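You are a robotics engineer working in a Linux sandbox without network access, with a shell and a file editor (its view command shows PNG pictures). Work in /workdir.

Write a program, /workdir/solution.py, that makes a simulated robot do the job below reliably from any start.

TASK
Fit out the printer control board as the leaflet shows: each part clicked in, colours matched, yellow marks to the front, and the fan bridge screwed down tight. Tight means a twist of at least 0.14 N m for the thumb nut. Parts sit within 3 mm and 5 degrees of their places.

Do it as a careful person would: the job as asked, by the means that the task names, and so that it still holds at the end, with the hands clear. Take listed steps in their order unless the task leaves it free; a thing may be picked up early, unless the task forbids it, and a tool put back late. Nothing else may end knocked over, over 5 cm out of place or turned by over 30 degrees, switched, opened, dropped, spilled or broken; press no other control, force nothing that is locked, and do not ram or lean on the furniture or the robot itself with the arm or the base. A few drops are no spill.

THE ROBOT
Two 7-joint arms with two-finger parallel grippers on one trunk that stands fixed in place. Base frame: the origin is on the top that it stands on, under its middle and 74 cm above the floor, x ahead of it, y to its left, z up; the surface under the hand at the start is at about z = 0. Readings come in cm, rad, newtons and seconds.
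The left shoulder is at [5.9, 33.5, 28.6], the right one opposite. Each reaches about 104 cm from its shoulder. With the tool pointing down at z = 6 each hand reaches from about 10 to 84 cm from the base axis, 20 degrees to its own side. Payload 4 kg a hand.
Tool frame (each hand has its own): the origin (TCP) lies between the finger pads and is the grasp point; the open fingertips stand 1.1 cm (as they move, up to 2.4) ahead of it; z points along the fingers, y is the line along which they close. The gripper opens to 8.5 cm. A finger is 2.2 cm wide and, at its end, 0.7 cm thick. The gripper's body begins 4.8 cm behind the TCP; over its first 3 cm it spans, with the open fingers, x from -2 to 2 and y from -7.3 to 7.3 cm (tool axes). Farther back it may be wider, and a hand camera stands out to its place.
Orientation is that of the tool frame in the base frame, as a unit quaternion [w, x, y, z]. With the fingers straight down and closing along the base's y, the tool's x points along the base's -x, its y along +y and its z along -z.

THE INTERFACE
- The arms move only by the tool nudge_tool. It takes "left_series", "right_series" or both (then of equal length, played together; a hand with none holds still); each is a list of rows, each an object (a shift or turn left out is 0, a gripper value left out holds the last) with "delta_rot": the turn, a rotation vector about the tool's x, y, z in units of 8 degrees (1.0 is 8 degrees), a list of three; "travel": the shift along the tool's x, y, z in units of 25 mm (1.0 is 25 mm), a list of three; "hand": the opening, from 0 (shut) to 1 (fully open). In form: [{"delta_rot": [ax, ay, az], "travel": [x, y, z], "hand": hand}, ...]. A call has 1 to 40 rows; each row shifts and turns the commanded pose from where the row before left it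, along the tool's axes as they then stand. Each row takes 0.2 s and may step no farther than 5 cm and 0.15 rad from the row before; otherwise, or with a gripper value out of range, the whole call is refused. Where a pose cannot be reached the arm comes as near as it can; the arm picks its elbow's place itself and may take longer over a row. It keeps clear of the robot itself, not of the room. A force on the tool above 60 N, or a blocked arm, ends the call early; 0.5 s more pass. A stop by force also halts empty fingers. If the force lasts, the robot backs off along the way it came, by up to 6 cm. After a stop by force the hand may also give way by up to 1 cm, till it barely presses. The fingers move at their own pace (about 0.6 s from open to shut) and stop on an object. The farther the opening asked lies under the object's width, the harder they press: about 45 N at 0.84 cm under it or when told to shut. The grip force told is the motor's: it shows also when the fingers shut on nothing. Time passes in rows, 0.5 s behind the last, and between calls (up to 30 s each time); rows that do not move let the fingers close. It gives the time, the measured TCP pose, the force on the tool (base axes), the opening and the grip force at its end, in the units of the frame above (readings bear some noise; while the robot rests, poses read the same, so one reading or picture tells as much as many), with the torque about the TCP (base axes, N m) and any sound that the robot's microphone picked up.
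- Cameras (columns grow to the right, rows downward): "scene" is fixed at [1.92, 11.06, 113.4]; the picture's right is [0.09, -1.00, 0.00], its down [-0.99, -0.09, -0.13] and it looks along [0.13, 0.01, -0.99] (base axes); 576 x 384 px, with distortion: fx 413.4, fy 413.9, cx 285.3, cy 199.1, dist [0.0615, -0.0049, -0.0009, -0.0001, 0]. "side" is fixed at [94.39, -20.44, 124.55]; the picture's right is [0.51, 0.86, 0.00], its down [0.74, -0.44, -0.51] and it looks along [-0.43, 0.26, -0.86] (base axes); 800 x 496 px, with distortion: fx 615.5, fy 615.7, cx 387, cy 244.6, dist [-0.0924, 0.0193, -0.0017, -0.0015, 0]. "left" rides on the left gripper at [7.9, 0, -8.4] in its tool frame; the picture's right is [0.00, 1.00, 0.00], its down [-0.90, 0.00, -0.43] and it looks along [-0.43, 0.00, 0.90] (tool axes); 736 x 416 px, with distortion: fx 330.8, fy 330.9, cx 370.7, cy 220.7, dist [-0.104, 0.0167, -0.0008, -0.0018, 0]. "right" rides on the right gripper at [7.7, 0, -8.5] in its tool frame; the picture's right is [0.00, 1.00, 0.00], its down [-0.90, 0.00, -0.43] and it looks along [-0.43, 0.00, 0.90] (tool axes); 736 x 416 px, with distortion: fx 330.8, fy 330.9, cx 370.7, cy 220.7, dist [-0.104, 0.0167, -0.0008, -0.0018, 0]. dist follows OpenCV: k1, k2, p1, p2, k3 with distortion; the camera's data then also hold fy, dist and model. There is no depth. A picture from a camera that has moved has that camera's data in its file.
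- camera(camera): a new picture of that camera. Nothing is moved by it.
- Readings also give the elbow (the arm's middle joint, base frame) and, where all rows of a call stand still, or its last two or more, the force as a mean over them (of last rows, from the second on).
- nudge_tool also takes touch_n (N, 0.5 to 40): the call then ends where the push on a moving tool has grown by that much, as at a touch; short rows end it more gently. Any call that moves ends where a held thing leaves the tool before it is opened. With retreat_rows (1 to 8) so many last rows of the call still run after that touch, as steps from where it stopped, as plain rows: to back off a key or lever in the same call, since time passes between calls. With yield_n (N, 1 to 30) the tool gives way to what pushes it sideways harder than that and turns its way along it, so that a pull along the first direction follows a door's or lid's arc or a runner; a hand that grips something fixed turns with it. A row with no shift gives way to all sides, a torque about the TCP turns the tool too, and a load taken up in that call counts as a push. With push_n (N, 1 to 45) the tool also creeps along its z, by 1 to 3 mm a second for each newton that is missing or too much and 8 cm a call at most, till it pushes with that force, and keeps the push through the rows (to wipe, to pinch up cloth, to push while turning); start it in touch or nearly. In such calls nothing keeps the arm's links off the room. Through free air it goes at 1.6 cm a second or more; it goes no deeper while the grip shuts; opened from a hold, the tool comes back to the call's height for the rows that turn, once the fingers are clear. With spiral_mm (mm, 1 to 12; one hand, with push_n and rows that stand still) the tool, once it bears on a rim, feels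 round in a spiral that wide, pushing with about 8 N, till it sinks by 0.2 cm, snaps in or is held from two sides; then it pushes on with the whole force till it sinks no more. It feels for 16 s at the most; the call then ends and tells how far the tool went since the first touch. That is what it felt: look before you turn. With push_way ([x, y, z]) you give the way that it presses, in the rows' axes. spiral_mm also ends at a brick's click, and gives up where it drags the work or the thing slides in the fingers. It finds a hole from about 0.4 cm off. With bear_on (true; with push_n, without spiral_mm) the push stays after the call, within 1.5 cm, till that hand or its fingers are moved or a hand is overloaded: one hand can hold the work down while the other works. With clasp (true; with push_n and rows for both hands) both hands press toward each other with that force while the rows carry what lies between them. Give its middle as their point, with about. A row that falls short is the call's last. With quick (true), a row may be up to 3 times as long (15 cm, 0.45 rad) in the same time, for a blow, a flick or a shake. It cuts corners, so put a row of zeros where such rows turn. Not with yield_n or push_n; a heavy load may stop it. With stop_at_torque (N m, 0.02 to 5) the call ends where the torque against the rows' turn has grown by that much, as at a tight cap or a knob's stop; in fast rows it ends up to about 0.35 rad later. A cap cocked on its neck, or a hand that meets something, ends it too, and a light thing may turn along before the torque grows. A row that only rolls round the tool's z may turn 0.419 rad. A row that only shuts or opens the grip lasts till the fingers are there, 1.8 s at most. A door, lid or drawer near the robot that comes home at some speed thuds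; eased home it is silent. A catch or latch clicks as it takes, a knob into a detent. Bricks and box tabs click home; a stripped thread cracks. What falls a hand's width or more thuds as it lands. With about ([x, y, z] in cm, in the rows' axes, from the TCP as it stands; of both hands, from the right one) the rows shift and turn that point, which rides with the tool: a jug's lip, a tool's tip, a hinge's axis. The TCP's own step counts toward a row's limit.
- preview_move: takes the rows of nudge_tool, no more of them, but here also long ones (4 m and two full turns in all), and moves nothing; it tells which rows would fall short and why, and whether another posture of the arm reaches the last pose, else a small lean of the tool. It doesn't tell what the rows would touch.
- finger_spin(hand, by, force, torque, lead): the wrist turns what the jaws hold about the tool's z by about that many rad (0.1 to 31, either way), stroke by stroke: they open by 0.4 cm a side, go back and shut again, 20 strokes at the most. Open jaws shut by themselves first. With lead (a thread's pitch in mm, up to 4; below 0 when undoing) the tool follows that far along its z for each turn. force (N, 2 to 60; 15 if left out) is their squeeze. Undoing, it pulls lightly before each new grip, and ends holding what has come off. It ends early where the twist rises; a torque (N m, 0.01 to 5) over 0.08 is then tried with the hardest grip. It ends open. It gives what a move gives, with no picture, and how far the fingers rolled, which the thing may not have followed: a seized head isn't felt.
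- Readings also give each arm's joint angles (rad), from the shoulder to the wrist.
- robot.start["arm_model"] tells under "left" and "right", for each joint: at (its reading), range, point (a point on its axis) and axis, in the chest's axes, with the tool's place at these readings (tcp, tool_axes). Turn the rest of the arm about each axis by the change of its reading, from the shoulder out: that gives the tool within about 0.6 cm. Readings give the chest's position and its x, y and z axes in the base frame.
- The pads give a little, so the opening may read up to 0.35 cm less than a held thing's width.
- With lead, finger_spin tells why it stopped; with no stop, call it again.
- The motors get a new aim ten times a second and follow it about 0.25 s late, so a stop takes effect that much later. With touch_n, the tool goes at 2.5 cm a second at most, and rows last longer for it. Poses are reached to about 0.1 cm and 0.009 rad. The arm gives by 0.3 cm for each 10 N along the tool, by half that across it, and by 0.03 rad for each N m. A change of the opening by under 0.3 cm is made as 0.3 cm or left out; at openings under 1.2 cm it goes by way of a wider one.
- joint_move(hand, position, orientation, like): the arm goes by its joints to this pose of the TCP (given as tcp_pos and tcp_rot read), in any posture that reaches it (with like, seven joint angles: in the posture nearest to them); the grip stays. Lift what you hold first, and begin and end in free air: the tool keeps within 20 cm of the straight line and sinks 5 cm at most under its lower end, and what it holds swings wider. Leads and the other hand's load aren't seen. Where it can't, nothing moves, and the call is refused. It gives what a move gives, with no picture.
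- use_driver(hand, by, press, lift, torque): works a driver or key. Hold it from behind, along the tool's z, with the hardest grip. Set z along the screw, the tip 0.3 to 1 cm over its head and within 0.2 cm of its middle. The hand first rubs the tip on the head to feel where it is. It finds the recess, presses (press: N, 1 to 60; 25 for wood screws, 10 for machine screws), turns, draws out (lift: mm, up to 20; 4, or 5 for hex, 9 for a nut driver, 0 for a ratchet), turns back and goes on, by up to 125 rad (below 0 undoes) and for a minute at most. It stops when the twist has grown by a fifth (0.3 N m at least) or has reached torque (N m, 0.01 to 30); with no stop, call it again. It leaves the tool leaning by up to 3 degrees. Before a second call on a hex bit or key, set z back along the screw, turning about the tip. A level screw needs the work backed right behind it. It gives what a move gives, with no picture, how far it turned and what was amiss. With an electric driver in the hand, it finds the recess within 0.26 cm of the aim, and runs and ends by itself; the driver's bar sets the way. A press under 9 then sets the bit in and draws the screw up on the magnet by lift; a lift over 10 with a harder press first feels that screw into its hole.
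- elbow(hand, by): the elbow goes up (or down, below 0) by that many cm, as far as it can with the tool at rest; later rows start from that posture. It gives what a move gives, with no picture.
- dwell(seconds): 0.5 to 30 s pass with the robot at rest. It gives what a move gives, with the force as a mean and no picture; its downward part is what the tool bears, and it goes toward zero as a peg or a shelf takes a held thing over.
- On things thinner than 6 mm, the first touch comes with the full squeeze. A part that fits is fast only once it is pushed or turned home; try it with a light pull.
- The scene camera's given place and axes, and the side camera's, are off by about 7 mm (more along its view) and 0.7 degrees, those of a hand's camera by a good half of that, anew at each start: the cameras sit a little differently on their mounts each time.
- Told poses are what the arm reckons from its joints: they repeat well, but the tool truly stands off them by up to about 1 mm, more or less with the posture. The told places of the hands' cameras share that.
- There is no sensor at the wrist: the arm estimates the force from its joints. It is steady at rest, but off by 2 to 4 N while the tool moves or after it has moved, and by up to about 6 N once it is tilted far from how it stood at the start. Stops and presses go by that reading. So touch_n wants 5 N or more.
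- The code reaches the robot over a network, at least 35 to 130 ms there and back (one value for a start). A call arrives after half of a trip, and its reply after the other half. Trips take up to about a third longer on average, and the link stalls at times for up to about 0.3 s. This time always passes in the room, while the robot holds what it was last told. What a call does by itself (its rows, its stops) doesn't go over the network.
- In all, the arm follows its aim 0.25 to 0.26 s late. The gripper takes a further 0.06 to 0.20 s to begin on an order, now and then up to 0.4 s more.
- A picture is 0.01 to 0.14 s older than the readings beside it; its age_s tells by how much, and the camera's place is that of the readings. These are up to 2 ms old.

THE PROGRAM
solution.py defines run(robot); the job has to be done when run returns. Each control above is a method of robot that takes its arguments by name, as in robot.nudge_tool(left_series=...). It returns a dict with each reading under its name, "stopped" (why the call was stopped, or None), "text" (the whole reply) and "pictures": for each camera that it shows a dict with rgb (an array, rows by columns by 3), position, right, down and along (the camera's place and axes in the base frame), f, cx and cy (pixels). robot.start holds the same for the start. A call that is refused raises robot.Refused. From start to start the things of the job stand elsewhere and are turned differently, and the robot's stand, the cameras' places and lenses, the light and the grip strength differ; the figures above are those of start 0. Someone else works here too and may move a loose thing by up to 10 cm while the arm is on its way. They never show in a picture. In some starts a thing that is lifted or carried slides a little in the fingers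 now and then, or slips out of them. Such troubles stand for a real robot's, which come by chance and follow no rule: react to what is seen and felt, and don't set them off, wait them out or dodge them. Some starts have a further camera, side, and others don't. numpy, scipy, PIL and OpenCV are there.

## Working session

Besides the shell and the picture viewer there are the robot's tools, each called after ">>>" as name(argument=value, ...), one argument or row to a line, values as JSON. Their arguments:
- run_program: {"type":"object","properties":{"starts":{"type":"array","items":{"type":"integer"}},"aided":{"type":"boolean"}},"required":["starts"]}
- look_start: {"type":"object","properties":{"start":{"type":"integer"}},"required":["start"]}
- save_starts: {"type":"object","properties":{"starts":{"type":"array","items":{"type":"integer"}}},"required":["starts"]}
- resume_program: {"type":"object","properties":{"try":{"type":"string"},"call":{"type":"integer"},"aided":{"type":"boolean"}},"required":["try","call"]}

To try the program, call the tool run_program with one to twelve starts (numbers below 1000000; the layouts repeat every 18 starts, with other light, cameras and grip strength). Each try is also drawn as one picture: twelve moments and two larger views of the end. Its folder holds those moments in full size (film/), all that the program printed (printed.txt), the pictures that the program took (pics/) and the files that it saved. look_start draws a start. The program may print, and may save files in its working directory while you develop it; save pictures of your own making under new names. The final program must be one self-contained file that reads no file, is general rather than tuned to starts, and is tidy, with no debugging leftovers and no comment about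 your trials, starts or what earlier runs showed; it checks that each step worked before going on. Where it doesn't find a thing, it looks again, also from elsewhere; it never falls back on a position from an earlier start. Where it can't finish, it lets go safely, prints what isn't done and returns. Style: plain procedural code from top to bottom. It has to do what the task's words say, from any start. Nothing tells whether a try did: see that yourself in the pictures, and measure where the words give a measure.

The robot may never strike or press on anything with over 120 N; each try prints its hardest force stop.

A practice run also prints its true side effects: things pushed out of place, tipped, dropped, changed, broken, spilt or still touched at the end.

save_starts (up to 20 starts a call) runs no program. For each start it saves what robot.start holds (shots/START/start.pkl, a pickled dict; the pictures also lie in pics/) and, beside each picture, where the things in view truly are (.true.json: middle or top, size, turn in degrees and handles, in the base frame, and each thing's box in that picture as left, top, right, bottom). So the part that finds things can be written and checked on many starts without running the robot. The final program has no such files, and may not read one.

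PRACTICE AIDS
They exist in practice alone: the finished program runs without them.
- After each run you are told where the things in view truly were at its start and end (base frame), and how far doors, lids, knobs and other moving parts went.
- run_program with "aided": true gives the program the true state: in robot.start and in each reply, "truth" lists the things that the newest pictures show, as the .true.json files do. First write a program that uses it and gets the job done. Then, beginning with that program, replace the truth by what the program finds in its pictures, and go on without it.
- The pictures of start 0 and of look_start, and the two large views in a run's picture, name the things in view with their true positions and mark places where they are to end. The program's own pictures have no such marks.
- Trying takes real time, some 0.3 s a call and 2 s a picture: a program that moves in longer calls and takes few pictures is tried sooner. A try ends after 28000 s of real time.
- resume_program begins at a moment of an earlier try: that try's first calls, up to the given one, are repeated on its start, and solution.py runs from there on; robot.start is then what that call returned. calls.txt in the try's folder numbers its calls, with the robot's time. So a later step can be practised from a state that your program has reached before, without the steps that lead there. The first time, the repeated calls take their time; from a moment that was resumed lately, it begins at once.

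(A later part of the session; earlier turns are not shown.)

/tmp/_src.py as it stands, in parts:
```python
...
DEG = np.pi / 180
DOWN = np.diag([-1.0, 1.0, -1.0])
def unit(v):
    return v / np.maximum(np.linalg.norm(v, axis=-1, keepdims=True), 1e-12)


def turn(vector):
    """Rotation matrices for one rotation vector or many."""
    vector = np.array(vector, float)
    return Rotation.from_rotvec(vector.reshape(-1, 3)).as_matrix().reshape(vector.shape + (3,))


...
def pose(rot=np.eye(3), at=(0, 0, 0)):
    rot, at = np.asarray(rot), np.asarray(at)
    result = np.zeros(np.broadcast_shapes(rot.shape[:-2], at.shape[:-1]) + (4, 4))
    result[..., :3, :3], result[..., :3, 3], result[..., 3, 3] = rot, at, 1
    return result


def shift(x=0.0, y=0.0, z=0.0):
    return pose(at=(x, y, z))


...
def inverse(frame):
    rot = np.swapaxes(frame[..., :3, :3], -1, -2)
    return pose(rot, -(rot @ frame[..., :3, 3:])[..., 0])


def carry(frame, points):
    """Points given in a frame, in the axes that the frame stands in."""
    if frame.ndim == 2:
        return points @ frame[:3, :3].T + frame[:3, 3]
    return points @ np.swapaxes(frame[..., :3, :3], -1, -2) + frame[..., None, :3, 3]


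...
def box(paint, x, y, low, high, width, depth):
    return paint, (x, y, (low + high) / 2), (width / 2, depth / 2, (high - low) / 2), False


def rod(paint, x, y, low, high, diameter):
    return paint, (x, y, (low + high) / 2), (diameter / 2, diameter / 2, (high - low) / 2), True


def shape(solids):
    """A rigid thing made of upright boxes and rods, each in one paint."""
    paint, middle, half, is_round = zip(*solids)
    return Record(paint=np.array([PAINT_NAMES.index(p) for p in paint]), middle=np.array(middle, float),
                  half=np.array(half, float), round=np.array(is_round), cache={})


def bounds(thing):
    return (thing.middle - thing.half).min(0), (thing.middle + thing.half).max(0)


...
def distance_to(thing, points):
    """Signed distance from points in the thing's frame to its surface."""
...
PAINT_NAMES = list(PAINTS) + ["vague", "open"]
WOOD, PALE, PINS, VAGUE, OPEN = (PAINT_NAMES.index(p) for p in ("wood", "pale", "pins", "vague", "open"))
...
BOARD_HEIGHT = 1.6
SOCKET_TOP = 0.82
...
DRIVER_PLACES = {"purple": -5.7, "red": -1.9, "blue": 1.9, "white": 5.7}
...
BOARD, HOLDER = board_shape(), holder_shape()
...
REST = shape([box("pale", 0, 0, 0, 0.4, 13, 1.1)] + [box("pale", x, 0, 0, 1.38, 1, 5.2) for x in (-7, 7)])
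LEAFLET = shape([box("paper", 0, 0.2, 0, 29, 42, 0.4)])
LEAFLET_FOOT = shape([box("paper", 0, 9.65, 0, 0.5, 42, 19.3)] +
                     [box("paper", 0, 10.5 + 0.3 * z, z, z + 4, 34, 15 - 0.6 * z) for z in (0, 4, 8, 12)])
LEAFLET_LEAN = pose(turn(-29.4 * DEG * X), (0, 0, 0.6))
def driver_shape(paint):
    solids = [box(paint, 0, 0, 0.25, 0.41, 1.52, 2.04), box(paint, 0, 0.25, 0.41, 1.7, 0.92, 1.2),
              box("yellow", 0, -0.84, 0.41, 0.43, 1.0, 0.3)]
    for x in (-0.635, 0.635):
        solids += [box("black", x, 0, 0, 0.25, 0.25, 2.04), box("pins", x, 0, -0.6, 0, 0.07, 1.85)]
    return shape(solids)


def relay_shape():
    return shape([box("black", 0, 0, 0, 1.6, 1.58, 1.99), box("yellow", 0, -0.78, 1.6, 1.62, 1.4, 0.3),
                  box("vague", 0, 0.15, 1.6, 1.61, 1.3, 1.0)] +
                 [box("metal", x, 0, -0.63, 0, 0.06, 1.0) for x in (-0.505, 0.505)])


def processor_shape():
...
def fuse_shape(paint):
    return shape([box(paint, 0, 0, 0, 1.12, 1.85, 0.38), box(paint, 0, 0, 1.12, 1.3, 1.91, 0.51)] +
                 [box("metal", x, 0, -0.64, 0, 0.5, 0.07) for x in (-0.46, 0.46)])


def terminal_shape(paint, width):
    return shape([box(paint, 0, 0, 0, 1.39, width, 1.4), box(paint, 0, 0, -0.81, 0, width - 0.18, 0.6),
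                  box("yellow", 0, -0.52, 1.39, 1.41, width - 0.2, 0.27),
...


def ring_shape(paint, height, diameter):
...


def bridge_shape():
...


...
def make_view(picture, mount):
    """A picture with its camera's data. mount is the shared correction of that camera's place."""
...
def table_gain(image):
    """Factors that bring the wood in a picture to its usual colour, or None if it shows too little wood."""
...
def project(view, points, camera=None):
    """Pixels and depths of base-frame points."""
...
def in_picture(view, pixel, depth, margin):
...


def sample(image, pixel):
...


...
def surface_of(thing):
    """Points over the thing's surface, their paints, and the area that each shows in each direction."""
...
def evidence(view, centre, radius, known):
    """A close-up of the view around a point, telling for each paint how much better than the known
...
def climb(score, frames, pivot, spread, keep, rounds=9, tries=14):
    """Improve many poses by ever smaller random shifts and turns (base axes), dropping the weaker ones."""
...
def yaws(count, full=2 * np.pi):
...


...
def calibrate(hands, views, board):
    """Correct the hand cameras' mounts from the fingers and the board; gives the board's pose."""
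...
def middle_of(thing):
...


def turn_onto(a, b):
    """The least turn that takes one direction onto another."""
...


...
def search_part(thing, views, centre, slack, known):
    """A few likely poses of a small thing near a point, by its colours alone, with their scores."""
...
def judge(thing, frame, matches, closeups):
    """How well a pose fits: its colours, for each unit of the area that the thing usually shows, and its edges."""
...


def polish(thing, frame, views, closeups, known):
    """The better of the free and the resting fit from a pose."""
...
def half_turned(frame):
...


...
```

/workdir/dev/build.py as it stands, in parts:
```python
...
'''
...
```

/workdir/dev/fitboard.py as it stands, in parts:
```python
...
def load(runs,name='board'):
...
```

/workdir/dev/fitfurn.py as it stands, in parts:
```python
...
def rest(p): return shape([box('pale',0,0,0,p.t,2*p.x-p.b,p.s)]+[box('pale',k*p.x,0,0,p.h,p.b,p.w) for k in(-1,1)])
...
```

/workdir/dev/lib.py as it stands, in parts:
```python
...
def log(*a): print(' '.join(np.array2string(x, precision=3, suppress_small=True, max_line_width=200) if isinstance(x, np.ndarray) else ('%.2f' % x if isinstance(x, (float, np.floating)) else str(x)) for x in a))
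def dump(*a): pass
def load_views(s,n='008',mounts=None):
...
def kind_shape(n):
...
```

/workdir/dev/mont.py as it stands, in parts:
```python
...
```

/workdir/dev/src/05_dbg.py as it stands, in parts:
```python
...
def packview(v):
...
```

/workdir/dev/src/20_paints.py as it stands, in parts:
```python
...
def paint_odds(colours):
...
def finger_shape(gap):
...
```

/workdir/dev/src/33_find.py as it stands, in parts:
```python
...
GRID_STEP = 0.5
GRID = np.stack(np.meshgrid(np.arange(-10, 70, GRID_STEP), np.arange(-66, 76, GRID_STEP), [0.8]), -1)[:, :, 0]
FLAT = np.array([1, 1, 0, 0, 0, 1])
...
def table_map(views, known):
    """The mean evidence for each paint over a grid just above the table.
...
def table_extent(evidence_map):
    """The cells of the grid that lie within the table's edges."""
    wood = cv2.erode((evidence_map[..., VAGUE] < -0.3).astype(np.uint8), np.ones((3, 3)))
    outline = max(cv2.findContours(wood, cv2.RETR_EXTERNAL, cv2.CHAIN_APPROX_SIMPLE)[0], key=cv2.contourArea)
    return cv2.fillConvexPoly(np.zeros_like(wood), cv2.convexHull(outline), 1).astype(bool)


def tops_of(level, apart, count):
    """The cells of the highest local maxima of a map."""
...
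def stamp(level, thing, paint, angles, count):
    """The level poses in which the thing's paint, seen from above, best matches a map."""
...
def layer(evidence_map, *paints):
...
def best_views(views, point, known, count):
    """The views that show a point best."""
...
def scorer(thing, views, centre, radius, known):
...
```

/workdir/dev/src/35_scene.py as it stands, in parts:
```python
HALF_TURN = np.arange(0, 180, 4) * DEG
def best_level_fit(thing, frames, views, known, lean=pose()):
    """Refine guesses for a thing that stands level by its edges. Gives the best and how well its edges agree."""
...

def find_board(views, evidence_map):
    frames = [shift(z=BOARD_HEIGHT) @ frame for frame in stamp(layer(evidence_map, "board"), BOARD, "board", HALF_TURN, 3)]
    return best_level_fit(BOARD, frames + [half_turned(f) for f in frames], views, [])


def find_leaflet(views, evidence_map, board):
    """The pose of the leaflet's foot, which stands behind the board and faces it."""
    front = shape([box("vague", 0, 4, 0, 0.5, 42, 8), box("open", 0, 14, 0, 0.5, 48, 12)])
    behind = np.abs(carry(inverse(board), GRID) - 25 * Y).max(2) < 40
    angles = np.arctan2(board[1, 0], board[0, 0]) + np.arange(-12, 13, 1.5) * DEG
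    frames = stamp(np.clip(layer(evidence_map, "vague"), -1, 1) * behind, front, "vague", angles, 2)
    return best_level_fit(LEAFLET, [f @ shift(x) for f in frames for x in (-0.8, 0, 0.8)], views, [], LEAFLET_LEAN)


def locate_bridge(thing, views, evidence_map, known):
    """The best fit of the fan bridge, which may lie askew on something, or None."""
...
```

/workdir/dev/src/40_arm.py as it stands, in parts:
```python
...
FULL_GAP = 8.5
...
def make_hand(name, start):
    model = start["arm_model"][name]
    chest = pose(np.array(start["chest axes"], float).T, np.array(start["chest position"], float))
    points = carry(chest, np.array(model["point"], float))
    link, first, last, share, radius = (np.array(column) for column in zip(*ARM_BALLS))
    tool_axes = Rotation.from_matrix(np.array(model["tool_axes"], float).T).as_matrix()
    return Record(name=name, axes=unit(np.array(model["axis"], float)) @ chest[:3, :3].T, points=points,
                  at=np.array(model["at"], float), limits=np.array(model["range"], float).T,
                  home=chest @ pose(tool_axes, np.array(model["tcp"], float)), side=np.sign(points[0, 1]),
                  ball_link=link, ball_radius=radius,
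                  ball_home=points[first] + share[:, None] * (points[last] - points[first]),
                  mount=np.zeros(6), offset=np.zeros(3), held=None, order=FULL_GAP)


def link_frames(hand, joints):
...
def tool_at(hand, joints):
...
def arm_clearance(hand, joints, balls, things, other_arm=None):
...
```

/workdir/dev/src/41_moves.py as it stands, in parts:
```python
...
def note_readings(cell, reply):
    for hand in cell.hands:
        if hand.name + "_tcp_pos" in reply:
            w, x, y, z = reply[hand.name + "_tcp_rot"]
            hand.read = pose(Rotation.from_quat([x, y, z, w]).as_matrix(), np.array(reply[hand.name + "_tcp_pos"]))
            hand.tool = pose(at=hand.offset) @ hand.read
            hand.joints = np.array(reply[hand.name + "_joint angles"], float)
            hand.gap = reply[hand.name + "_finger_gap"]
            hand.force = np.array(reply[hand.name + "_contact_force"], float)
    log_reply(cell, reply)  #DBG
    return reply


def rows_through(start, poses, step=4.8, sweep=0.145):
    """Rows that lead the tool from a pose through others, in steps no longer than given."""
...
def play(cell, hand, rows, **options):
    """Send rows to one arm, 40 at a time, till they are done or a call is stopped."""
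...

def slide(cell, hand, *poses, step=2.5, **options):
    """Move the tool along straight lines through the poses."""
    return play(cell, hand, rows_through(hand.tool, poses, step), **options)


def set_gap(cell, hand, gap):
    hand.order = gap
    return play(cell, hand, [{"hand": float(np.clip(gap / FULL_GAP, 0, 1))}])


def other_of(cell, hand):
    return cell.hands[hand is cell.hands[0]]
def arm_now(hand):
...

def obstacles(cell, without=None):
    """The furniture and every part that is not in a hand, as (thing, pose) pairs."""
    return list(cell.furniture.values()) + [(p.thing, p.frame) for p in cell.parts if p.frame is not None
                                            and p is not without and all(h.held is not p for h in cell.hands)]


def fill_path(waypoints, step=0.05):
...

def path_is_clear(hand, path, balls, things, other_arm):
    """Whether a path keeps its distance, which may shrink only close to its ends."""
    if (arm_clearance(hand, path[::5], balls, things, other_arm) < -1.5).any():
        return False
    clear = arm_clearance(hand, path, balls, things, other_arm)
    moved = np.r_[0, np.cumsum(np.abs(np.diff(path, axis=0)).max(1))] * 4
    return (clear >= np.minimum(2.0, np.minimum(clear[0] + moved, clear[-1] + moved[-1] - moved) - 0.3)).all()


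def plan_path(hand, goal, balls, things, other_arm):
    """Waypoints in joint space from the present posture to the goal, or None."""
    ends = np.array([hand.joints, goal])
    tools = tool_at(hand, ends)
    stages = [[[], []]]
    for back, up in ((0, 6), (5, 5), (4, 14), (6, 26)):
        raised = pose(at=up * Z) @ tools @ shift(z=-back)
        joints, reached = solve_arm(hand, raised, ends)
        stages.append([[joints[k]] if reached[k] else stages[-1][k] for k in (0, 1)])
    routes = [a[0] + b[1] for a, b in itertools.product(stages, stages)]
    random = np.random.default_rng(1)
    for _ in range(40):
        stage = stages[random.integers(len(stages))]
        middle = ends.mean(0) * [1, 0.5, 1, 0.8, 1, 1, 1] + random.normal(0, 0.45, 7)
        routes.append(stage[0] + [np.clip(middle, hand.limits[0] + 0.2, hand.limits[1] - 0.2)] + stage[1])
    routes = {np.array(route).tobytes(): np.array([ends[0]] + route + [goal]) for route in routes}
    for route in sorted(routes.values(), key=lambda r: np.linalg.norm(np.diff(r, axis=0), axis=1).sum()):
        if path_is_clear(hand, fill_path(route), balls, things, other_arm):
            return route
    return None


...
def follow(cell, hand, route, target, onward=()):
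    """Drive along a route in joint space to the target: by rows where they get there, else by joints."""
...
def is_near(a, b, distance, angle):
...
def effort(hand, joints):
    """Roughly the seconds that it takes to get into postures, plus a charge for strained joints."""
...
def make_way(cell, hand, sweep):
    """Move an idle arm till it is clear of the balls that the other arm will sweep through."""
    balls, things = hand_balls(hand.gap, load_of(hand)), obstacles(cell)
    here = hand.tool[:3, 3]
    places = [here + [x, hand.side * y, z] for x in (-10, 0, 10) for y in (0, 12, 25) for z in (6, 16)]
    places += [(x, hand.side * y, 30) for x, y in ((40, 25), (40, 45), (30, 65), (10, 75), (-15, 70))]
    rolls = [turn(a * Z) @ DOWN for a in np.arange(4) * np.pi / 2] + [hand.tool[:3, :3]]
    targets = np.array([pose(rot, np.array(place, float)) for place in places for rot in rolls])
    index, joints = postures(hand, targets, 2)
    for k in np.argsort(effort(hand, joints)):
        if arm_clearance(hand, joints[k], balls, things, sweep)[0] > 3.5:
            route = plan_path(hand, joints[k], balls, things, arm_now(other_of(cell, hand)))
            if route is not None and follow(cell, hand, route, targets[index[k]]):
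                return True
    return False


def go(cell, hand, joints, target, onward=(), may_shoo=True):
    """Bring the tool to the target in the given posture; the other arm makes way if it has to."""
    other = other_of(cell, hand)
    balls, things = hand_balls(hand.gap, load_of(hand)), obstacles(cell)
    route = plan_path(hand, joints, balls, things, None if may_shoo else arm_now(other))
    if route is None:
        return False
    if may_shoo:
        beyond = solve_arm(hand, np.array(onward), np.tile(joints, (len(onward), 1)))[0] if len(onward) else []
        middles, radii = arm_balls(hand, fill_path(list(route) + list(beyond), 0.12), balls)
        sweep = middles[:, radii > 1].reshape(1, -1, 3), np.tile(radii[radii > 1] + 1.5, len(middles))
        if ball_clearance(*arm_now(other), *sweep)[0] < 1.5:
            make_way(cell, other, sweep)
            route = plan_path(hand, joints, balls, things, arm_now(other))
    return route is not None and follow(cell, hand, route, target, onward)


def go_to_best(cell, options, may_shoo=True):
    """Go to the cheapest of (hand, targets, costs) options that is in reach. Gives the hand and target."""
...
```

View /workdir/viz/a.png

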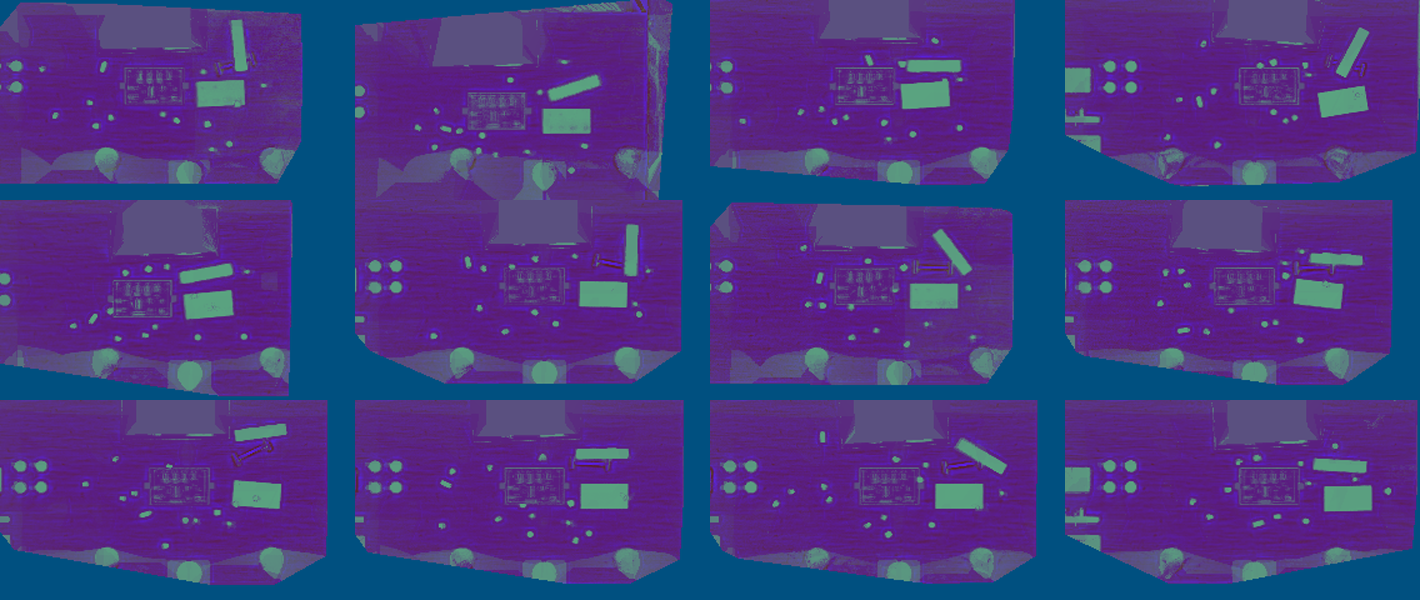

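```bash
cd /workdir/dev; python3 - <<'EOF'
s=open('src/33_find.py').read()
s=s.replace("np.arange(-66, 76, GRID_STEP)","np.arange(-68, 86, GRID_STEP)")
s=s.replace("    return cv2.fillConvexPoly(np.zeros_like(wood), cv2.convexHull(outline), 1).astype(bool)","    corners = cv2.boxPoints(cv2.minAreaRect(outline)).round().astype(np.int32)\n    return cv2.fillConvexPoly(np.zeros_like(wood), corners, 1).astype(bool)")
open('src/33_find.py','w').write(s)
s=open('src/35_scene.py').read()
a=s.index('def find_board'); b=s.index('def find_leaflet')
s=s[:a]+'''def find_board(views, evidence_map):
    """The board's pose to about a centimetre, or None."""
    found = [(300, None)]
    for frame in stamp(layer(evidence_map, "board"), BOARD, "board", HALF_TURN, 3):
        frame = shift(z=BOARD_HEIGHT) @ frame
        score = scorer(BOARD, best_views(views, frame[:3, 3], [], 4), frame[:3, 3], 18, [])
        frames, values = climb(score, np.array([frame, half_turned(frame)]), np.zeros(3), FLAT * [1, 1, 0, 0, 0, 0.05], 2)
        found.append((values[0], frames[0]))
    log("board", [round(f[0]) for f in found])  #DBG
    return max(found, key=lambda f: f[0])[1]


'''+s[b:]
s+='''

def leftover(thing, frame, views, known):
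    """The area close around a fitted part, in its own usual area, that neither it nor the known things explain."""
    centre, radius = carry(frame, middle_of(thing)), np.linalg.norm(np.subtract(*bounds(thing))) / 2 + 0.9
    areas = [np.clip(evidence(v, centre, radius, known + [(thing, frame)]).gain[:, VAGUE] - 0.5, 0, 1).mean() for v in views]
    return np.median(areas) * 4 * radius ** 2 / surface_of(thing)[2].sum(1).mean()


def find_parts(parts, views, evidence_map, known):
    """Give each of the small parts the best fitting place at which no other part fits better."""
    fits = []
    for thing in {id(p.thing): p.thing for p in parts}.values():
        main = PAINT_NAMES[thing.paint[0]]
        level = np.maximum(layer(evidence_map, *((main, "black") if main in ("white", "navy") else (main,))), 0)
        level = cv2.GaussianBlur(level, (0, 0), 1.2) - 1.3 * cv2.GaussianBlur(level, (0, 0), 4)
        for cell in tops_of(level, 1.5, 12 if main in ("white", "navy", "black") else 6):
            showing = best_views(views, GRID[cell], known, 3)
            if showing:
                guesses, closeups = search_part(thing, showing, GRID[cell], 0.8, known)
                if judge(thing, guesses[0], [], closeups).colours > 0.7:
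                    fit = polish(thing, guesses[0], showing, closeups, known)
                    fit.thing, fit.left = thing, leftover(thing, fit.frame, showing, known)
                    fits.append(fit)
    return fits
'''
open('src/35_scene.py','w').write(s)
EOF
cat > scene2.py <<'EOF'
from lib import *
CAL=pickle.load(open('cal.pkl','rb')); TR=pickle.load(open('truth.pkl','rb')); FU=pickle.load(open('furn.pkl','rb')); BR=bridge_shape(); OUT={}
names=sorted({t['name'] for t in TR[0] if kind_shape(t['name']) and 'fan' not in t['name']}); parts=[Record(name=n,thing=kind_shape(n)) for n in names]; NM={id(p.thing):p.name for p in parts}
for s in map(int,sys.argv[1:]) if sys.argv[1:] else range(36,48):
    t0=time.time(); hands,V=load_views(s,mounts=CAL[s][0]); S=[v for v in V if v.tag=='survey']; f=FU[s]
    known=[(BOARD,CAL[s][1]),(LEAFLET,f['L']@LEAFLET_LEAN),(LEAFLET_FOOT,f['L']),(HOLDER,f['H']),(BR,f['BR']),(REST,f['R'])]
    M=table_map(S,known); M=M*table_extent(M)[...,None]
    fits=find_parts(parts,S,M,known); o=[]
    for ft in fits:
        c=carry(ft.frame,middle_of(ft.thing)); near=[t['name'] for t in TR[s%18] if np.linalg.norm(c-t['centre'])<1.3 and t['name'] in names]
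        o.append(dict(name=NM[id(ft.thing)],c=c,true=near,colours=ft.colours,edges=ft.edges,left=ft.left,amount=ft.amount,F=ft.frame))
    OUT[s]=o; log(s,len(o),time.time()-t0,'missing',[t['name'] for t in TR[s%18] if t['name'] in names and not any(x['name']==t['name'] and np.linalg.norm(x['c']-t['centre'])<1.3 for x in o)])
pickle.dump(OUT,open('cands.pkl','wb'))
EOF
python3 scene2.py
```

```text
36 52 33.95 missing []
37 56 29.99 missing []
38 45 32.39 missing []
39 51 30.86 missing []
40 37 23.11 missing []
41 52 20.08 missing []
42 45 18.34 missing []
43 51 22.87 missing []
44 52 26.93 missing []
45 50 21.38 missing []
46 54 19.07 missing []
47 51 20.29 missing []
```

```bash
cd /workdir/dev; cat > /tmp/a.py <<'EOF'
import sys; sys.path.insert(0,'/workdir/dev')
from lib import *
C=pickle.load(open('cands.pkl','rb')); A=[dict(x,s=s) for s in C for x in C[s]]
for n in sorted({x['name'] for x in A}):
    for lab,sel in (('T',lambda x:n in x['true']),('other',lambda x:x['true'] and n not in x['true']),('none',lambda x:not x['true'])):
        a=np.array([[x['colours'],x['edges'],x['left'],x['amount']] for x in A if x['name']==n and sel(x)])
        if len(a): print('%-14s %-5s %3d'%(n[:14],lab,len(a)),' | '.join('%.2f %.2f %.2f'%tuple(np.percentile(a[:,k],[0,50,100])) for k in range(4)))
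EOF
python3 /tmp/a.py
```

```text
black relay    T      12 1.56 2.05 2.22 | 0.78 0.83 0.96 | 0.00 0.01 0.05 | 6.50 8.53 9.25
black relay    other  12 1.06 1.28 1.76 | 0.38 0.52 0.57 | 0.56 0.69 0.76 | 4.42 5.35 7.35
black relay    none   96 0.38 2.57 3.57 | 0.04 0.20 0.94 | 0.20 2.10 5.58 | 1.59 10.69 14.87
blue fuse      T      12 2.01 2.86 3.26 | 0.50 0.83 0.93 | 0.00 0.04 0.32 | 3.86 5.50 6.27
blue fuse      other  12 1.11 1.34 1.86 | 0.27 0.44 0.59 | 0.36 0.64 1.16 | 2.13 2.57 3.58
blue fuse      none   36 0.02 3.41 4.00 | 0.09 0.23 0.86 | 0.09 3.53 8.17 | 0.04 6.56 7.69
blue stepper d T      12 1.25 1.65 2.10 | 0.60 0.89 0.93 | 0.03 0.07 0.23 | 4.58 6.02 7.68
blue stepper d other   5 0.49 0.78 0.83 | 0.39 0.50 0.73 | 0.05 0.17 0.32 | 1.77 2.85 3.03
blue stepper d none   30 0.09 2.11 2.50 | 0.08 0.23 0.85 | 0.21 2.64 3.45 | 0.33 7.73 9.15
green terminal T      12 1.84 2.48 2.75 | 0.67 0.90 0.96 | 0.00 0.00 0.43 | 7.69 10.36 11.49
green terminal none   17 0.30 0.69 1.20 | 0.22 0.30 0.62 | 1.78 3.04 3.74 | 1.27 2.87 5.00
orange spacer  T      24 0.86 1.56 2.22 | 0.64 0.81 0.99 | 0.00 0.00 0.10 | 3.38 6.15 8.73
orange spacer  other  12 0.85 1.18 1.65 | 0.18 0.28 0.45 | 0.14 0.29 0.39 | 3.32 4.64 6.47
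orange spacer  none    2 1.31 1.66 2.00 | 0.01 0.01 0.02 | 0.28 0.56 0.85 | 5.15 6.51 7.87
orange termina T      12 2.07 3.04 3.19 | 0.39 0.59 0.86 | 0.00 0.00 0.11 | 6.60 9.70 10.16
orange termina other  24 0.65 1.57 2.04 | 0.36 0.50 0.63 | 0.01 0.05 0.20 | 2.06 5.01 6.50
orange termina none    3 0.50 1.26 1.92 | 0.02 0.06 0.08 | 0.27 0.35 3.91 | 1.60 4.03 6.12
processor modu T      12 1.46 1.87 2.08 | 0.65 0.88 0.94 | 0.01 0.02 0.04 | 8.47 10.90 12.09
processor modu none   77 0.51 1.19 3.61 | 0.02 0.27 0.53 | 0.17 1.49 6.97 | 2.96 6.90 21.01
purple stepper T      12 1.61 2.03 2.34 | 0.70 0.85 0.92 | 0.00 0.00 0.02 | 5.89 7.43 8.54
purple stepper none    5 1.15 1.25 1.81 | 0.22 0.44 0.49 | 1.63 2.49 3.19 | 4.22 4.59 6.62
red fuse       T      12 2.41 3.00 3.41 | 0.58 0.86 0.99 | 0.00 0.00 0.04 | 4.64 5.77 6.57
red fuse       other  12 0.97 1.53 1.91 | 0.23 0.40 0.50 | 0.25 0.58 0.93 | 1.86 2.95 3.67
red fuse       none   29 -1.17 0.71 1.32 | 0.00 0.74 0.95 | 0.10 0.27 9.90 | -2.25 1.37 2.54
red stepper dr T      12 1.37 1.78 2.14 | 0.45 0.81 0.93 | 0.00 0.04 0.08 | 5.02 6.50 7.84
red stepper dr other   8 0.35 1.15 1.29 | 0.36 0.51 0.67 | 0.05 0.13 0.27 | 1.29 4.19 4.71
red stepper dr none    2 0.54 0.57 0.60 | 0.97 0.97 0.97 | 0.13 0.29 0.46 | 1.98 2.09 2.20
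thumb nut      T      24 0.65 2.07 2.34 | 0.22 0.45 0.54 | 0.00 0.02 0.28 | 2.85 9.09 10.26
white stepper  T      12 1.21 1.72 2.02 | 0.59 0.75 0.90 | 0.00 0.03 0.11 | 4.42 6.30 7.38
white stepper  other  16 0.31 1.42 1.74 | 0.22 0.42 0.48 | 0.31 0.93 1.09 | 1.12 5.20 6.37
white stepper  none   30 0.41 1.90 2.58 | 0.01 0.20 0.67 | 0.00 2.20 5.01 | 1.49 6.94 9.45
```

```bash
cd /workdir/dev; python3 - <<'EOF'
s=open('src/35_scene.py').read()
a=s.index('def find_parts')
s=s[:a]+'''def worth(thing, fit, views, known):
    """How convincing a fit is as a whole; the real part gets about 2 or more."""
    return fit.amount * (0.3 + fit.edges) * max(0.0, 1 - leftover(thing, fit.frame, views, known))


def find_parts(parts, views, evidence_map, known):
    """Give each of the small parts the best fitting place at which none of the others fits better."""
    found = []
    for thing in {id(p.thing): p.thing for p in parts}.values():
        main = PAINT_NAMES[thing.paint[0]]
        plain = main in ("white", "navy", "black")
        level = np.maximum(layer(evidence_map, main, "black" if plain else main), 0)
        level = cv2.GaussianBlur(level, (0, 0), 1.2) - 1.3 * cv2.GaussianBlur(level, (0, 0), 4)
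        for cell in tops_of(level, 1.5, 12 if plain else 5):
            showing = best_views(views, GRID[cell], known, 3)
            guesses, closeups = search_part(thing, showing, GRID[cell], 0.8, known) if showing else ([], [])
            if guesses and judge(thing, guesses[0], [], closeups).colours > 0.5 and \\
                    leftover(thing, guesses[0], showing, known) < 1.2:
                fit = polish(thing, guesses[0], showing, closeups, known)
                found.append((worth(thing, fit, showing, known), thing, fit.frame))
    for value, thing, frame in sorted(found, key=lambda f: -f[0]):
        waiting = [p for p in parts if p.thing is thing and p.frame is None]
        taken = any(np.linalg.norm(centre_of(p) - carry(frame, middle_of(thing))) < 1.1
                    for p in parts if p.frame is not None)
        log("   candidate", [p.name for p in parts if p.thing is thing][0], value, carry(frame, middle_of(thing)), "" if waiting and not taken else "spare") if value > 1.5 and not taken else None  #DBG
        if waiting and not taken and value > 1.5:
            waiting[0].frame = frame


def centre_of(part):
    return carry(part.frame, middle_of(part.thing))


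def find_clutter(views, evidence_map, known):
    """Whatever else stands on the table, as columns as high as no view sees the table through them."""
    foreign = layer(evidence_map, "vague") > 1.2
    for thing, frame in known:
        foreign[foreign] = distance_to(thing, carry(inverse(frame), GRID[foreign])) > 1.2
    heights = np.zeros(foreign.shape, np.float32)
    if foreign.any():
        columns = GRID[foreign][:, None] + np.outer(np.arange(0, 28, 1.5), Z)
        solid = np.ones(columns.shape[:2], bool)
        for view in views:
            pixel, depth = project(view, columns)
            odds = paint_odds(sample(view.image, pixel) * view.gain)
            solid &= ~(in_picture(view, pixel, depth, 1) & (odds[..., WOOD] > odds[..., VAGUE]))
        heights[foreign] = 1.5 * solid.cumprod(1).sum(1)
    heights *= cv2.morphologyEx(np.sign(heights), cv2.MORPH_OPEN, np.ones((3, 3)))
    heights, places = cv2.dilate(heights, np.ones((3, 3)))[1::3, 1::3], GRID[1::3, 1::3]
    count, labels = cv2.connectedComponents((heights > 0).astype(np.uint8))
    return [(shape([box("vague", x, y, 0, height + 0.8, 1.5, 1.5)
                    for (x, y, _), height in zip(places[labels == k], heights[labels == k])]), pose())
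            for k in range(1, count)]
'''
open('src/35_scene.py','w').write(s)

s=open('src/40_arm.py').read()
s=s.replace("mount=np.zeros(6), offset=np.zeros(3), held=None, order=FULL_GAP)","mount=np.zeros(6), gain=np.ones(3) / 255, held=None)")
s+='''

def arm_shapes(hand):
    """Rods that stand for an arm's links where they hide things from a camera."""
    frames = link_frames(hand, hand.joints[None])[0]
    chain = [carry(frames[k], hand.points[k]) for k in (1, 3, 5)] + [carry(hand.tool, -12 * Z)]
    return [(shape([rod("vague", 0, 0, -4, np.linalg.norm(b - a) + 4, width)]), pose(turn_onto(Z, unit(b - a)), a))
            for a, b, width in zip(chain, chain[1:], (12, 10.5, 9))]
'''
open('src/40_arm.py','w').write(s)

s=open('src/41_moves.py').read()
s=s.replace('''            hand.read = pose(Rotation.from_quat([x, y, z, w]).as_matrix(), np.array(reply[hand.name + "_tcp_pos"]))
            hand.tool = pose(at=hand.offset) @ hand.read
''','''            hand.tool = pose(Rotation.from_quat([x, y, z, w]).as_matrix(), np.array(reply[hand.name + "_tcp_pos"]))
''')
s=s.replace('''def slide(cell, hand, *poses, step=2.5, **options):
    """Move the tool along straight lines through the poses."""
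    return play(cell, hand, rows_through(hand.tool, poses, step), **options)
''','''def slide(cell, hand, *poses, step=2.5, **options):
    """Move the tool along straight lines through the poses and let it come to rest."""
    return play(cell, hand, rows_through(hand.tool, poses, step) + [{}, {}], **options)


def settle(cell, hand, target):
    """Take out what is left between the tool and its target after a move."""
    for _ in range(2):
        if not is_near(hand.tool, target, 0.07, 0.006):
            slide(cell, hand, target)
''')
s=s.replace("    hand.order = gap\n","")
s=s.replace('''def obstacles(cell, without=None):
    """The furniture and every part that is not in a hand, as (thing, pose) pairs."""
    return list(cell.furniture.values()) + [(p.thing, p.frame) for p in cell.parts if p.frame is not None
                                            and p is not without and all(h.held is not p for h in cell.hands)]
''','''def known_things(cell, without=None):
    """The furniture and every part that is not in a hand, as (thing, pose) pairs."""
    return list(cell.furniture.values()) + [(p.thing, p.frame) for p in cell.parts if p.frame is not None
                                            and p is not without and all(h.held is not p for h in cell.hands)]


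def obstacles(cell, without=None):
    return known_things(cell, without) + cell.clutter
''')
s=s.replace('''def path_is_clear(hand, path, balls, things, other_arm):
    """Whether a path keeps its distance, which may shrink only close to its ends."""
    if (arm_clearance(hand, path[::5], balls, things, other_arm) < -1.5).any():
        return False
    clear = arm_clearance(hand, path, balls, things, other_arm)
    moved = np.r_[0, np.cumsum(np.abs(np.diff(path, axis=0)).max(1))] * 4
    return (clear >= np.minimum(2.0, np.minimum(clear[0] + moved, clear[-1] + moved[-1] - moved) - 0.3)).all()
''','''def path_is_clear(hand, path, balls, things, other_arm, at_ends):
    """Whether a path keeps its distance, which may shrink only close to its ends."""
    moved = np.r_[0, np.cumsum(np.abs(np.diff(path, axis=0)).max(1))] * 4
    needed = np.minimum(2.0, np.minimum(at_ends[0] + moved, at_ends[1] + moved[-1] - moved) - 0.3)
    return all((arm_clearance(hand, path[2::every], balls, things, other_arm) >= needed[2::every]).all()
               for every in (6, 1) if len(path) > 2)
''')
s=s.replace('''    tools = tool_at(hand, ends)
    stages''','''    tools, at_ends = tool_at(hand, ends), arm_clearance(hand, ends, balls, things, other_arm)
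    if at_ends[1] < 0:
        return None
    stages''')
s=s.replace("path_is_clear(hand, fill_path(route), balls, things, other_arm)","path_is_clear(hand, fill_path(route), balls, things, other_arm, at_ends)")
s=s.replace('''    for k in np.argsort(effort(hand, joints)):
        if arm_clearance(hand, joints[k], balls, things, sweep)[0] > 3.5:
            route = plan_path(hand, joints[k], balls, things, arm_now(other_of(cell, hand)))
            if route is not None and follow(cell, hand, route, targets[index[k]]):
                return True
    return False
''','''    free = (k for k in np.argsort(effort(hand, joints)) if arm_clearance(hand, joints[k], balls, things, sweep)[0] > 3.5)
    for k in itertools.islice(free, 6):
        route = plan_path(hand, joints[k], balls, things, arm_now(other_of(cell, hand)))
        if route is not None and follow(cell, hand, route, targets[index[k]]):
            return True
    return False
''')
s=s.replace("np.tile(radii[radii > 1] + 1.5, len(middles))","np.tile(radii[radii > 1] + 2.5, len(middles))")
open('src/41_moves.py','w').write(s)
EOF
cat > src/42_cell.py <<'EOF'


def make_parts():
    """The parts in the leaflet's order, each with its place on the board and the turns that leave it the same."""
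    same = np.eye(4)[None]
    either_way = pose(yaws(2))
    rows = [(colour + " stepper driver", driver_shape(colour), (x, 3.8, SOCKET_TOP), same)
            for colour, x in DRIVER_PLACES.items()]
    rows += [("relay", relay_shape(), (3.0, -0.8, SOCKET_TOP), same),
             ("processor module", processor_shape(), (-1.4, -2.2, SOCKET_TOP), same),
             ("red fuse", fuse_shape("red"), (-7.2, -0.8, SOCKET_TOP), either_way),
             ("blue fuse", fuse_shape("blue"), (-7.2, -4.4, SOCKET_TOP), either_way),
             ("orange terminal block", terminal_shape("orange", 1.51), (7.8, -4.8, 1.0), same),
             ("green terminal block", terminal_shape("green", 2.03), (3.4, -4.8, 1.0), same)]
    spacer, nut = ring_shape("orange", 3.4, 1.3), ring_shape("brass", 1.3, 2.18)
    any_way = [np.r_[pose(yaws(12)), pose(yaws(12) @ turn(np.pi * X), height * Z)] for height in (3.4, 1.3)]
    rows += [(name + " spacer", spacer, (x, 3.8, 0), any_way[0]) for name, x in (("left", -9.2), ("right", 9.2))]
    rows += [("fan bridge", bridge_shape(), (0, 3.8, 3.4), either_way)]
    rows += [(name + " thumb nut", nut, (x, 3.8, 3.8), any_way[1]) for name, x in (("left", -9.2), ("right", 9.2))]
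    return [Record(name=name, thing=thing, place=shift(*place), turns=turns, frame=None, fitted=False)
            for name, thing, place, turns in rows]


def make_cell(robot):
    """All that is known about the robot and the table. Until it has been seen, the table counts as piled high."""
    hands = [make_hand(name, robot.start) for name in ("left", "right")]
    trunk = [rod("vague", 0, 0, 0, 5, 10), box("vague", -2, 0, 5, 11, 19, 6.4)]
    for hand in hands:
        trunk += [rod("vague", *hand.points[0, :2], 0, 18, 9.4),
                  box("vague", hand.points[0, 0] - 4, hand.points[0, 1], 0, 10, 4, 6)]
    unseen = shape([box("vague", 58, 0, 0, 26.5, 70, 200), box("vague", 0, 80, 0, 26.5, 50, 56),
                    box("vague", 0, 0, 0, 7, 50, 200)])
    cell = Record(robot=robot, hands=hands, parts=make_parts(), clutter=[(unseen, pose())], furniture={
        "trunk": (shape(trunk), pose()),
        "mast": (shape([box("vague", 0, 0, 0, 130, 6.5, 4)]), pose(turn(-12.3 * DEG * Y), (0, 0, 9)))})
    note_readings(cell, robot.start)
    for hand in hands:
        hand.camera = inverse(hand.tool) @ make_view(robot.start["pictures"][hand.name], hand.mount).told
    return cell
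EOF
cat > src/50_look.py <<'EOF'


# ---------------------------------------------------------------- looking

SURVEY = [(38, 16), (13, 16), (16, 52), (46, 50), (36, 36)]
SECOND_SURVEY = [(26, 2), (4, 14), (6, 48), (28, 58), (54, 32), (24, 26)]


def take_view(cell, hand):
    view = make_view(note_readings(cell, cell.robot.camera(camera=hand.name))["pictures"][hand.name], hand.mount)
    gain, other = table_gain(view.image), other_of(cell, hand)
    view.gain = hand.gain = hand.gain if gain is None else gain
    view.tool = hand.tool = view.told @ inverse(hand.camera)
    view.hand = hand.name
    view.hiders = [(finger_shape(h.gap), h.tool) for h in (hand, other)] + arm_shapes(hand)[:2] + arm_shapes(other)
    view.gap = hand.gap; view.tag = getattr(cell, "tag", None); dump("view", dict(packview(view), truth=getattr(cell, "truth", None)))  #DBG
    return view


def aim_camera(hand, point, distance, rots):
    """Tool poses with the given orientations that put a point on the camera's axis."""
    return pose(rots, point - (rots @ (hand.camera[:3, 3] + distance * hand.camera[:3, 2])))


def leaning(rolls, leans):
    """Orientations of a tool that points down, turned about the vertical and leaning about its own y."""
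    return np.array([turn(roll * Z) @ DOWN @ turn(lean * Y) for roll in rolls for lean in leans])


def survey(cell, spots):
    """Pictures from high above the spots, each hand on its own side."""
    views = []
    cell.tag = "survey"  #DBG
    for hand in cell.hands:
        for x, y in spots:
            targets = aim_camera(hand, np.array([x, hand.side * y, 0.0]), 42, leaning([0, np.pi], [25 * DEG]))
            go_to_best(cell, [(hand, targets, 0)])
            views.append(take_view(cell, hand))
    return views


def map_of(cell, views):
    return table_map(views, known_things(cell)) * cell.table[..., None]


def inspect_board(cell, board):
    """Close pictures of the board from three sides with each hand."""
    views = []
    cell.tag = "board"  #DBG
    for hand in cell.hands:
        for roll, lean in ((0, 0), (90, 15), (-90, -5)):
            rolls = np.arctan2(board[1, 1], board[0, 1]) + roll * DEG + np.array([0, 0.3, -0.3])
            if go_to_best(cell, [(hand, aim_camera(hand, board[:3, 3], 21, leaning(rolls, [lean * DEG])), [0, 1, 1])])[0]:
                views.append(take_view(cell, hand))
    return views


def find_furniture(cell, views):
    """Add the leaflet, the parts holder, the fan bridge and its rest to what is known."""
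    foot, agreement = find_leaflet(views, map_of(cell, views), cell.board)
    if agreement > 0.3:
        cell.furniture.update(leaflet=(LEAFLET, foot @ LEAFLET_LEAN), foot=(LEAFLET_FOOT, foot))
    log("leaflet", agreement, foot[:3, 3])  #DBG
    evidence_map = map_of(cell, views)
    frames = stamp(layer(evidence_map, "white"), HOLDER, "white", HALF_TURN, 2)
    frame, agreement = best_level_fit(HOLDER, frames + [half_turned(f) for f in frames], views, known_things(cell))
    if agreement > 0.3:
        cell.furniture["holder"] = HOLDER, frame
    log("holder", agreement, frame[:3, 3])  #DBG
    frames = stamp(layer(evidence_map, "pale"), REST, "pale", HALF_TURN, 3)
    bridge = part_named(cell, "fan bridge")
    fit = locate_bridge(bridge.thing, views, evidence_map, known_things(cell))
    if fit and fit.colours > 1:
        bridge.frame = fit.frame
        frames.append(pose(turn(np.arctan2(fit.frame[1, 0], fit.frame[0, 0]) * Z), fit.frame[:3, 3] * [1, 1, 0]))
    frame, agreement = best_level_fit(REST, [f @ shift(x) for f in frames for x in (-1.2, 0, 1.2)], views, known_things(cell))
    if agreement > 0.18:
        cell.furniture["rest"] = REST, frame
    log("bridge", fit.colours, fit.edges, fit.frame[:3, 3], "rest", agreement, frame[:3, 3])  #DBG


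def part_named(cell, name):
    return next(part for part in cell.parts if part.name == name)


def find_missing(cell, views):
    """Look in the views for every part whose place is not known."""
    evidence_map, bridge = map_of(cell, views), part_named(cell, "fan bridge")
    if bridge.frame is None:
        fit = locate_bridge(bridge.thing, views, evidence_map, known_things(cell))
        bridge.frame = fit.frame if fit and fit.colours > 1 else None
    find_parts([p for p in cell.parts if p.frame is None and p is not bridge], views, evidence_map, known_things(cell))


def note_clutter(cell, views):
    inside = cv2.erode(cell.table.astype(np.uint8), np.ones((9, 9)))
    cell.clutter = find_clutter(views, map_of(cell, views) * inside[..., None], known_things(cell))
    log("clutter", [np.r_[bounds(t)[0][:2], bounds(t)[1]].round().astype(int).tolist() for t, _ in cell.clutter])  #DBG


def study_table(cell):
    """Find the board and all else on the table, and set the cameras right. False if there is no board."""
    views = []
    for spots in (SURVEY, SECOND_SURVEY):
        views += survey(cell, spots)
        evidence_map = table_map(views, known_things(cell))
        cell.table = table_extent(evidence_map)
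        board = find_board(views, evidence_map * cell.table[..., None])
        if board is not None:
            break
    else:
        return False
    cell.furniture["board"] = BOARD, board
    note_clutter(cell, views)
    cell.board = calibrate(cell.hands, views + inspect_board(cell, board), board)
    cell.furniture["board"] = BOARD, cell.board
    find_furniture(cell, views)
    find_missing(cell, views)
    if any(part.frame is None for part in cell.parts):
        views += survey(cell, SECOND_SURVEY)
        find_missing(cell, views)
    note_clutter(cell, views)
    return True
EOF
cat >> src/05_dbg.py <<'EOF'
def save_cell(cell, name):
    def plain(o, memo={}):
        return o
    robot = cell.robot; cell.robot = None
    seeds = [(h.__dict__.pop('seeds', None), h.__dict__.pop('seed_tools', None)) for h in cell.hands]
    with open(name + '.pkl', 'wb') as f: pickle.dump(cell, f)
    cell.robot = robot
    for h, (a, b) in zip(cell.hands, seeds):
        if a is not None: h.seeds, h.seed_tools = a, b
    log('saved', name, 'calls', CALLS[0])
def load_cell(robot, path):
    cell = pickle.load(open(path, 'rb')); cell.robot = robot
    if robot is not None: note_readings(cell, robot.start)
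    return cell
CALLS = [0]
EOF
cat > t_study.py <<'EOF'
def run(robot):
    cell=make_cell(robot)
    ok=study_table(cell)
    for p in cell.parts: log(p.name, None if p.frame is None else centre_of(p), None if p.frame is None else np.arccos(p.frame[2,2].clip(-1,1))/DEG)
    save_cell(cell,'studied')
EOF
python3 build.py t_study.py; head -5 ../runs/009_start41/calls.txt
```

```text
1514 lines
1 1.4 s nudge_tool
2 1.5 s camera
3 1.6 s camera
4 1.7 s camera
5 1.8 s camera
```

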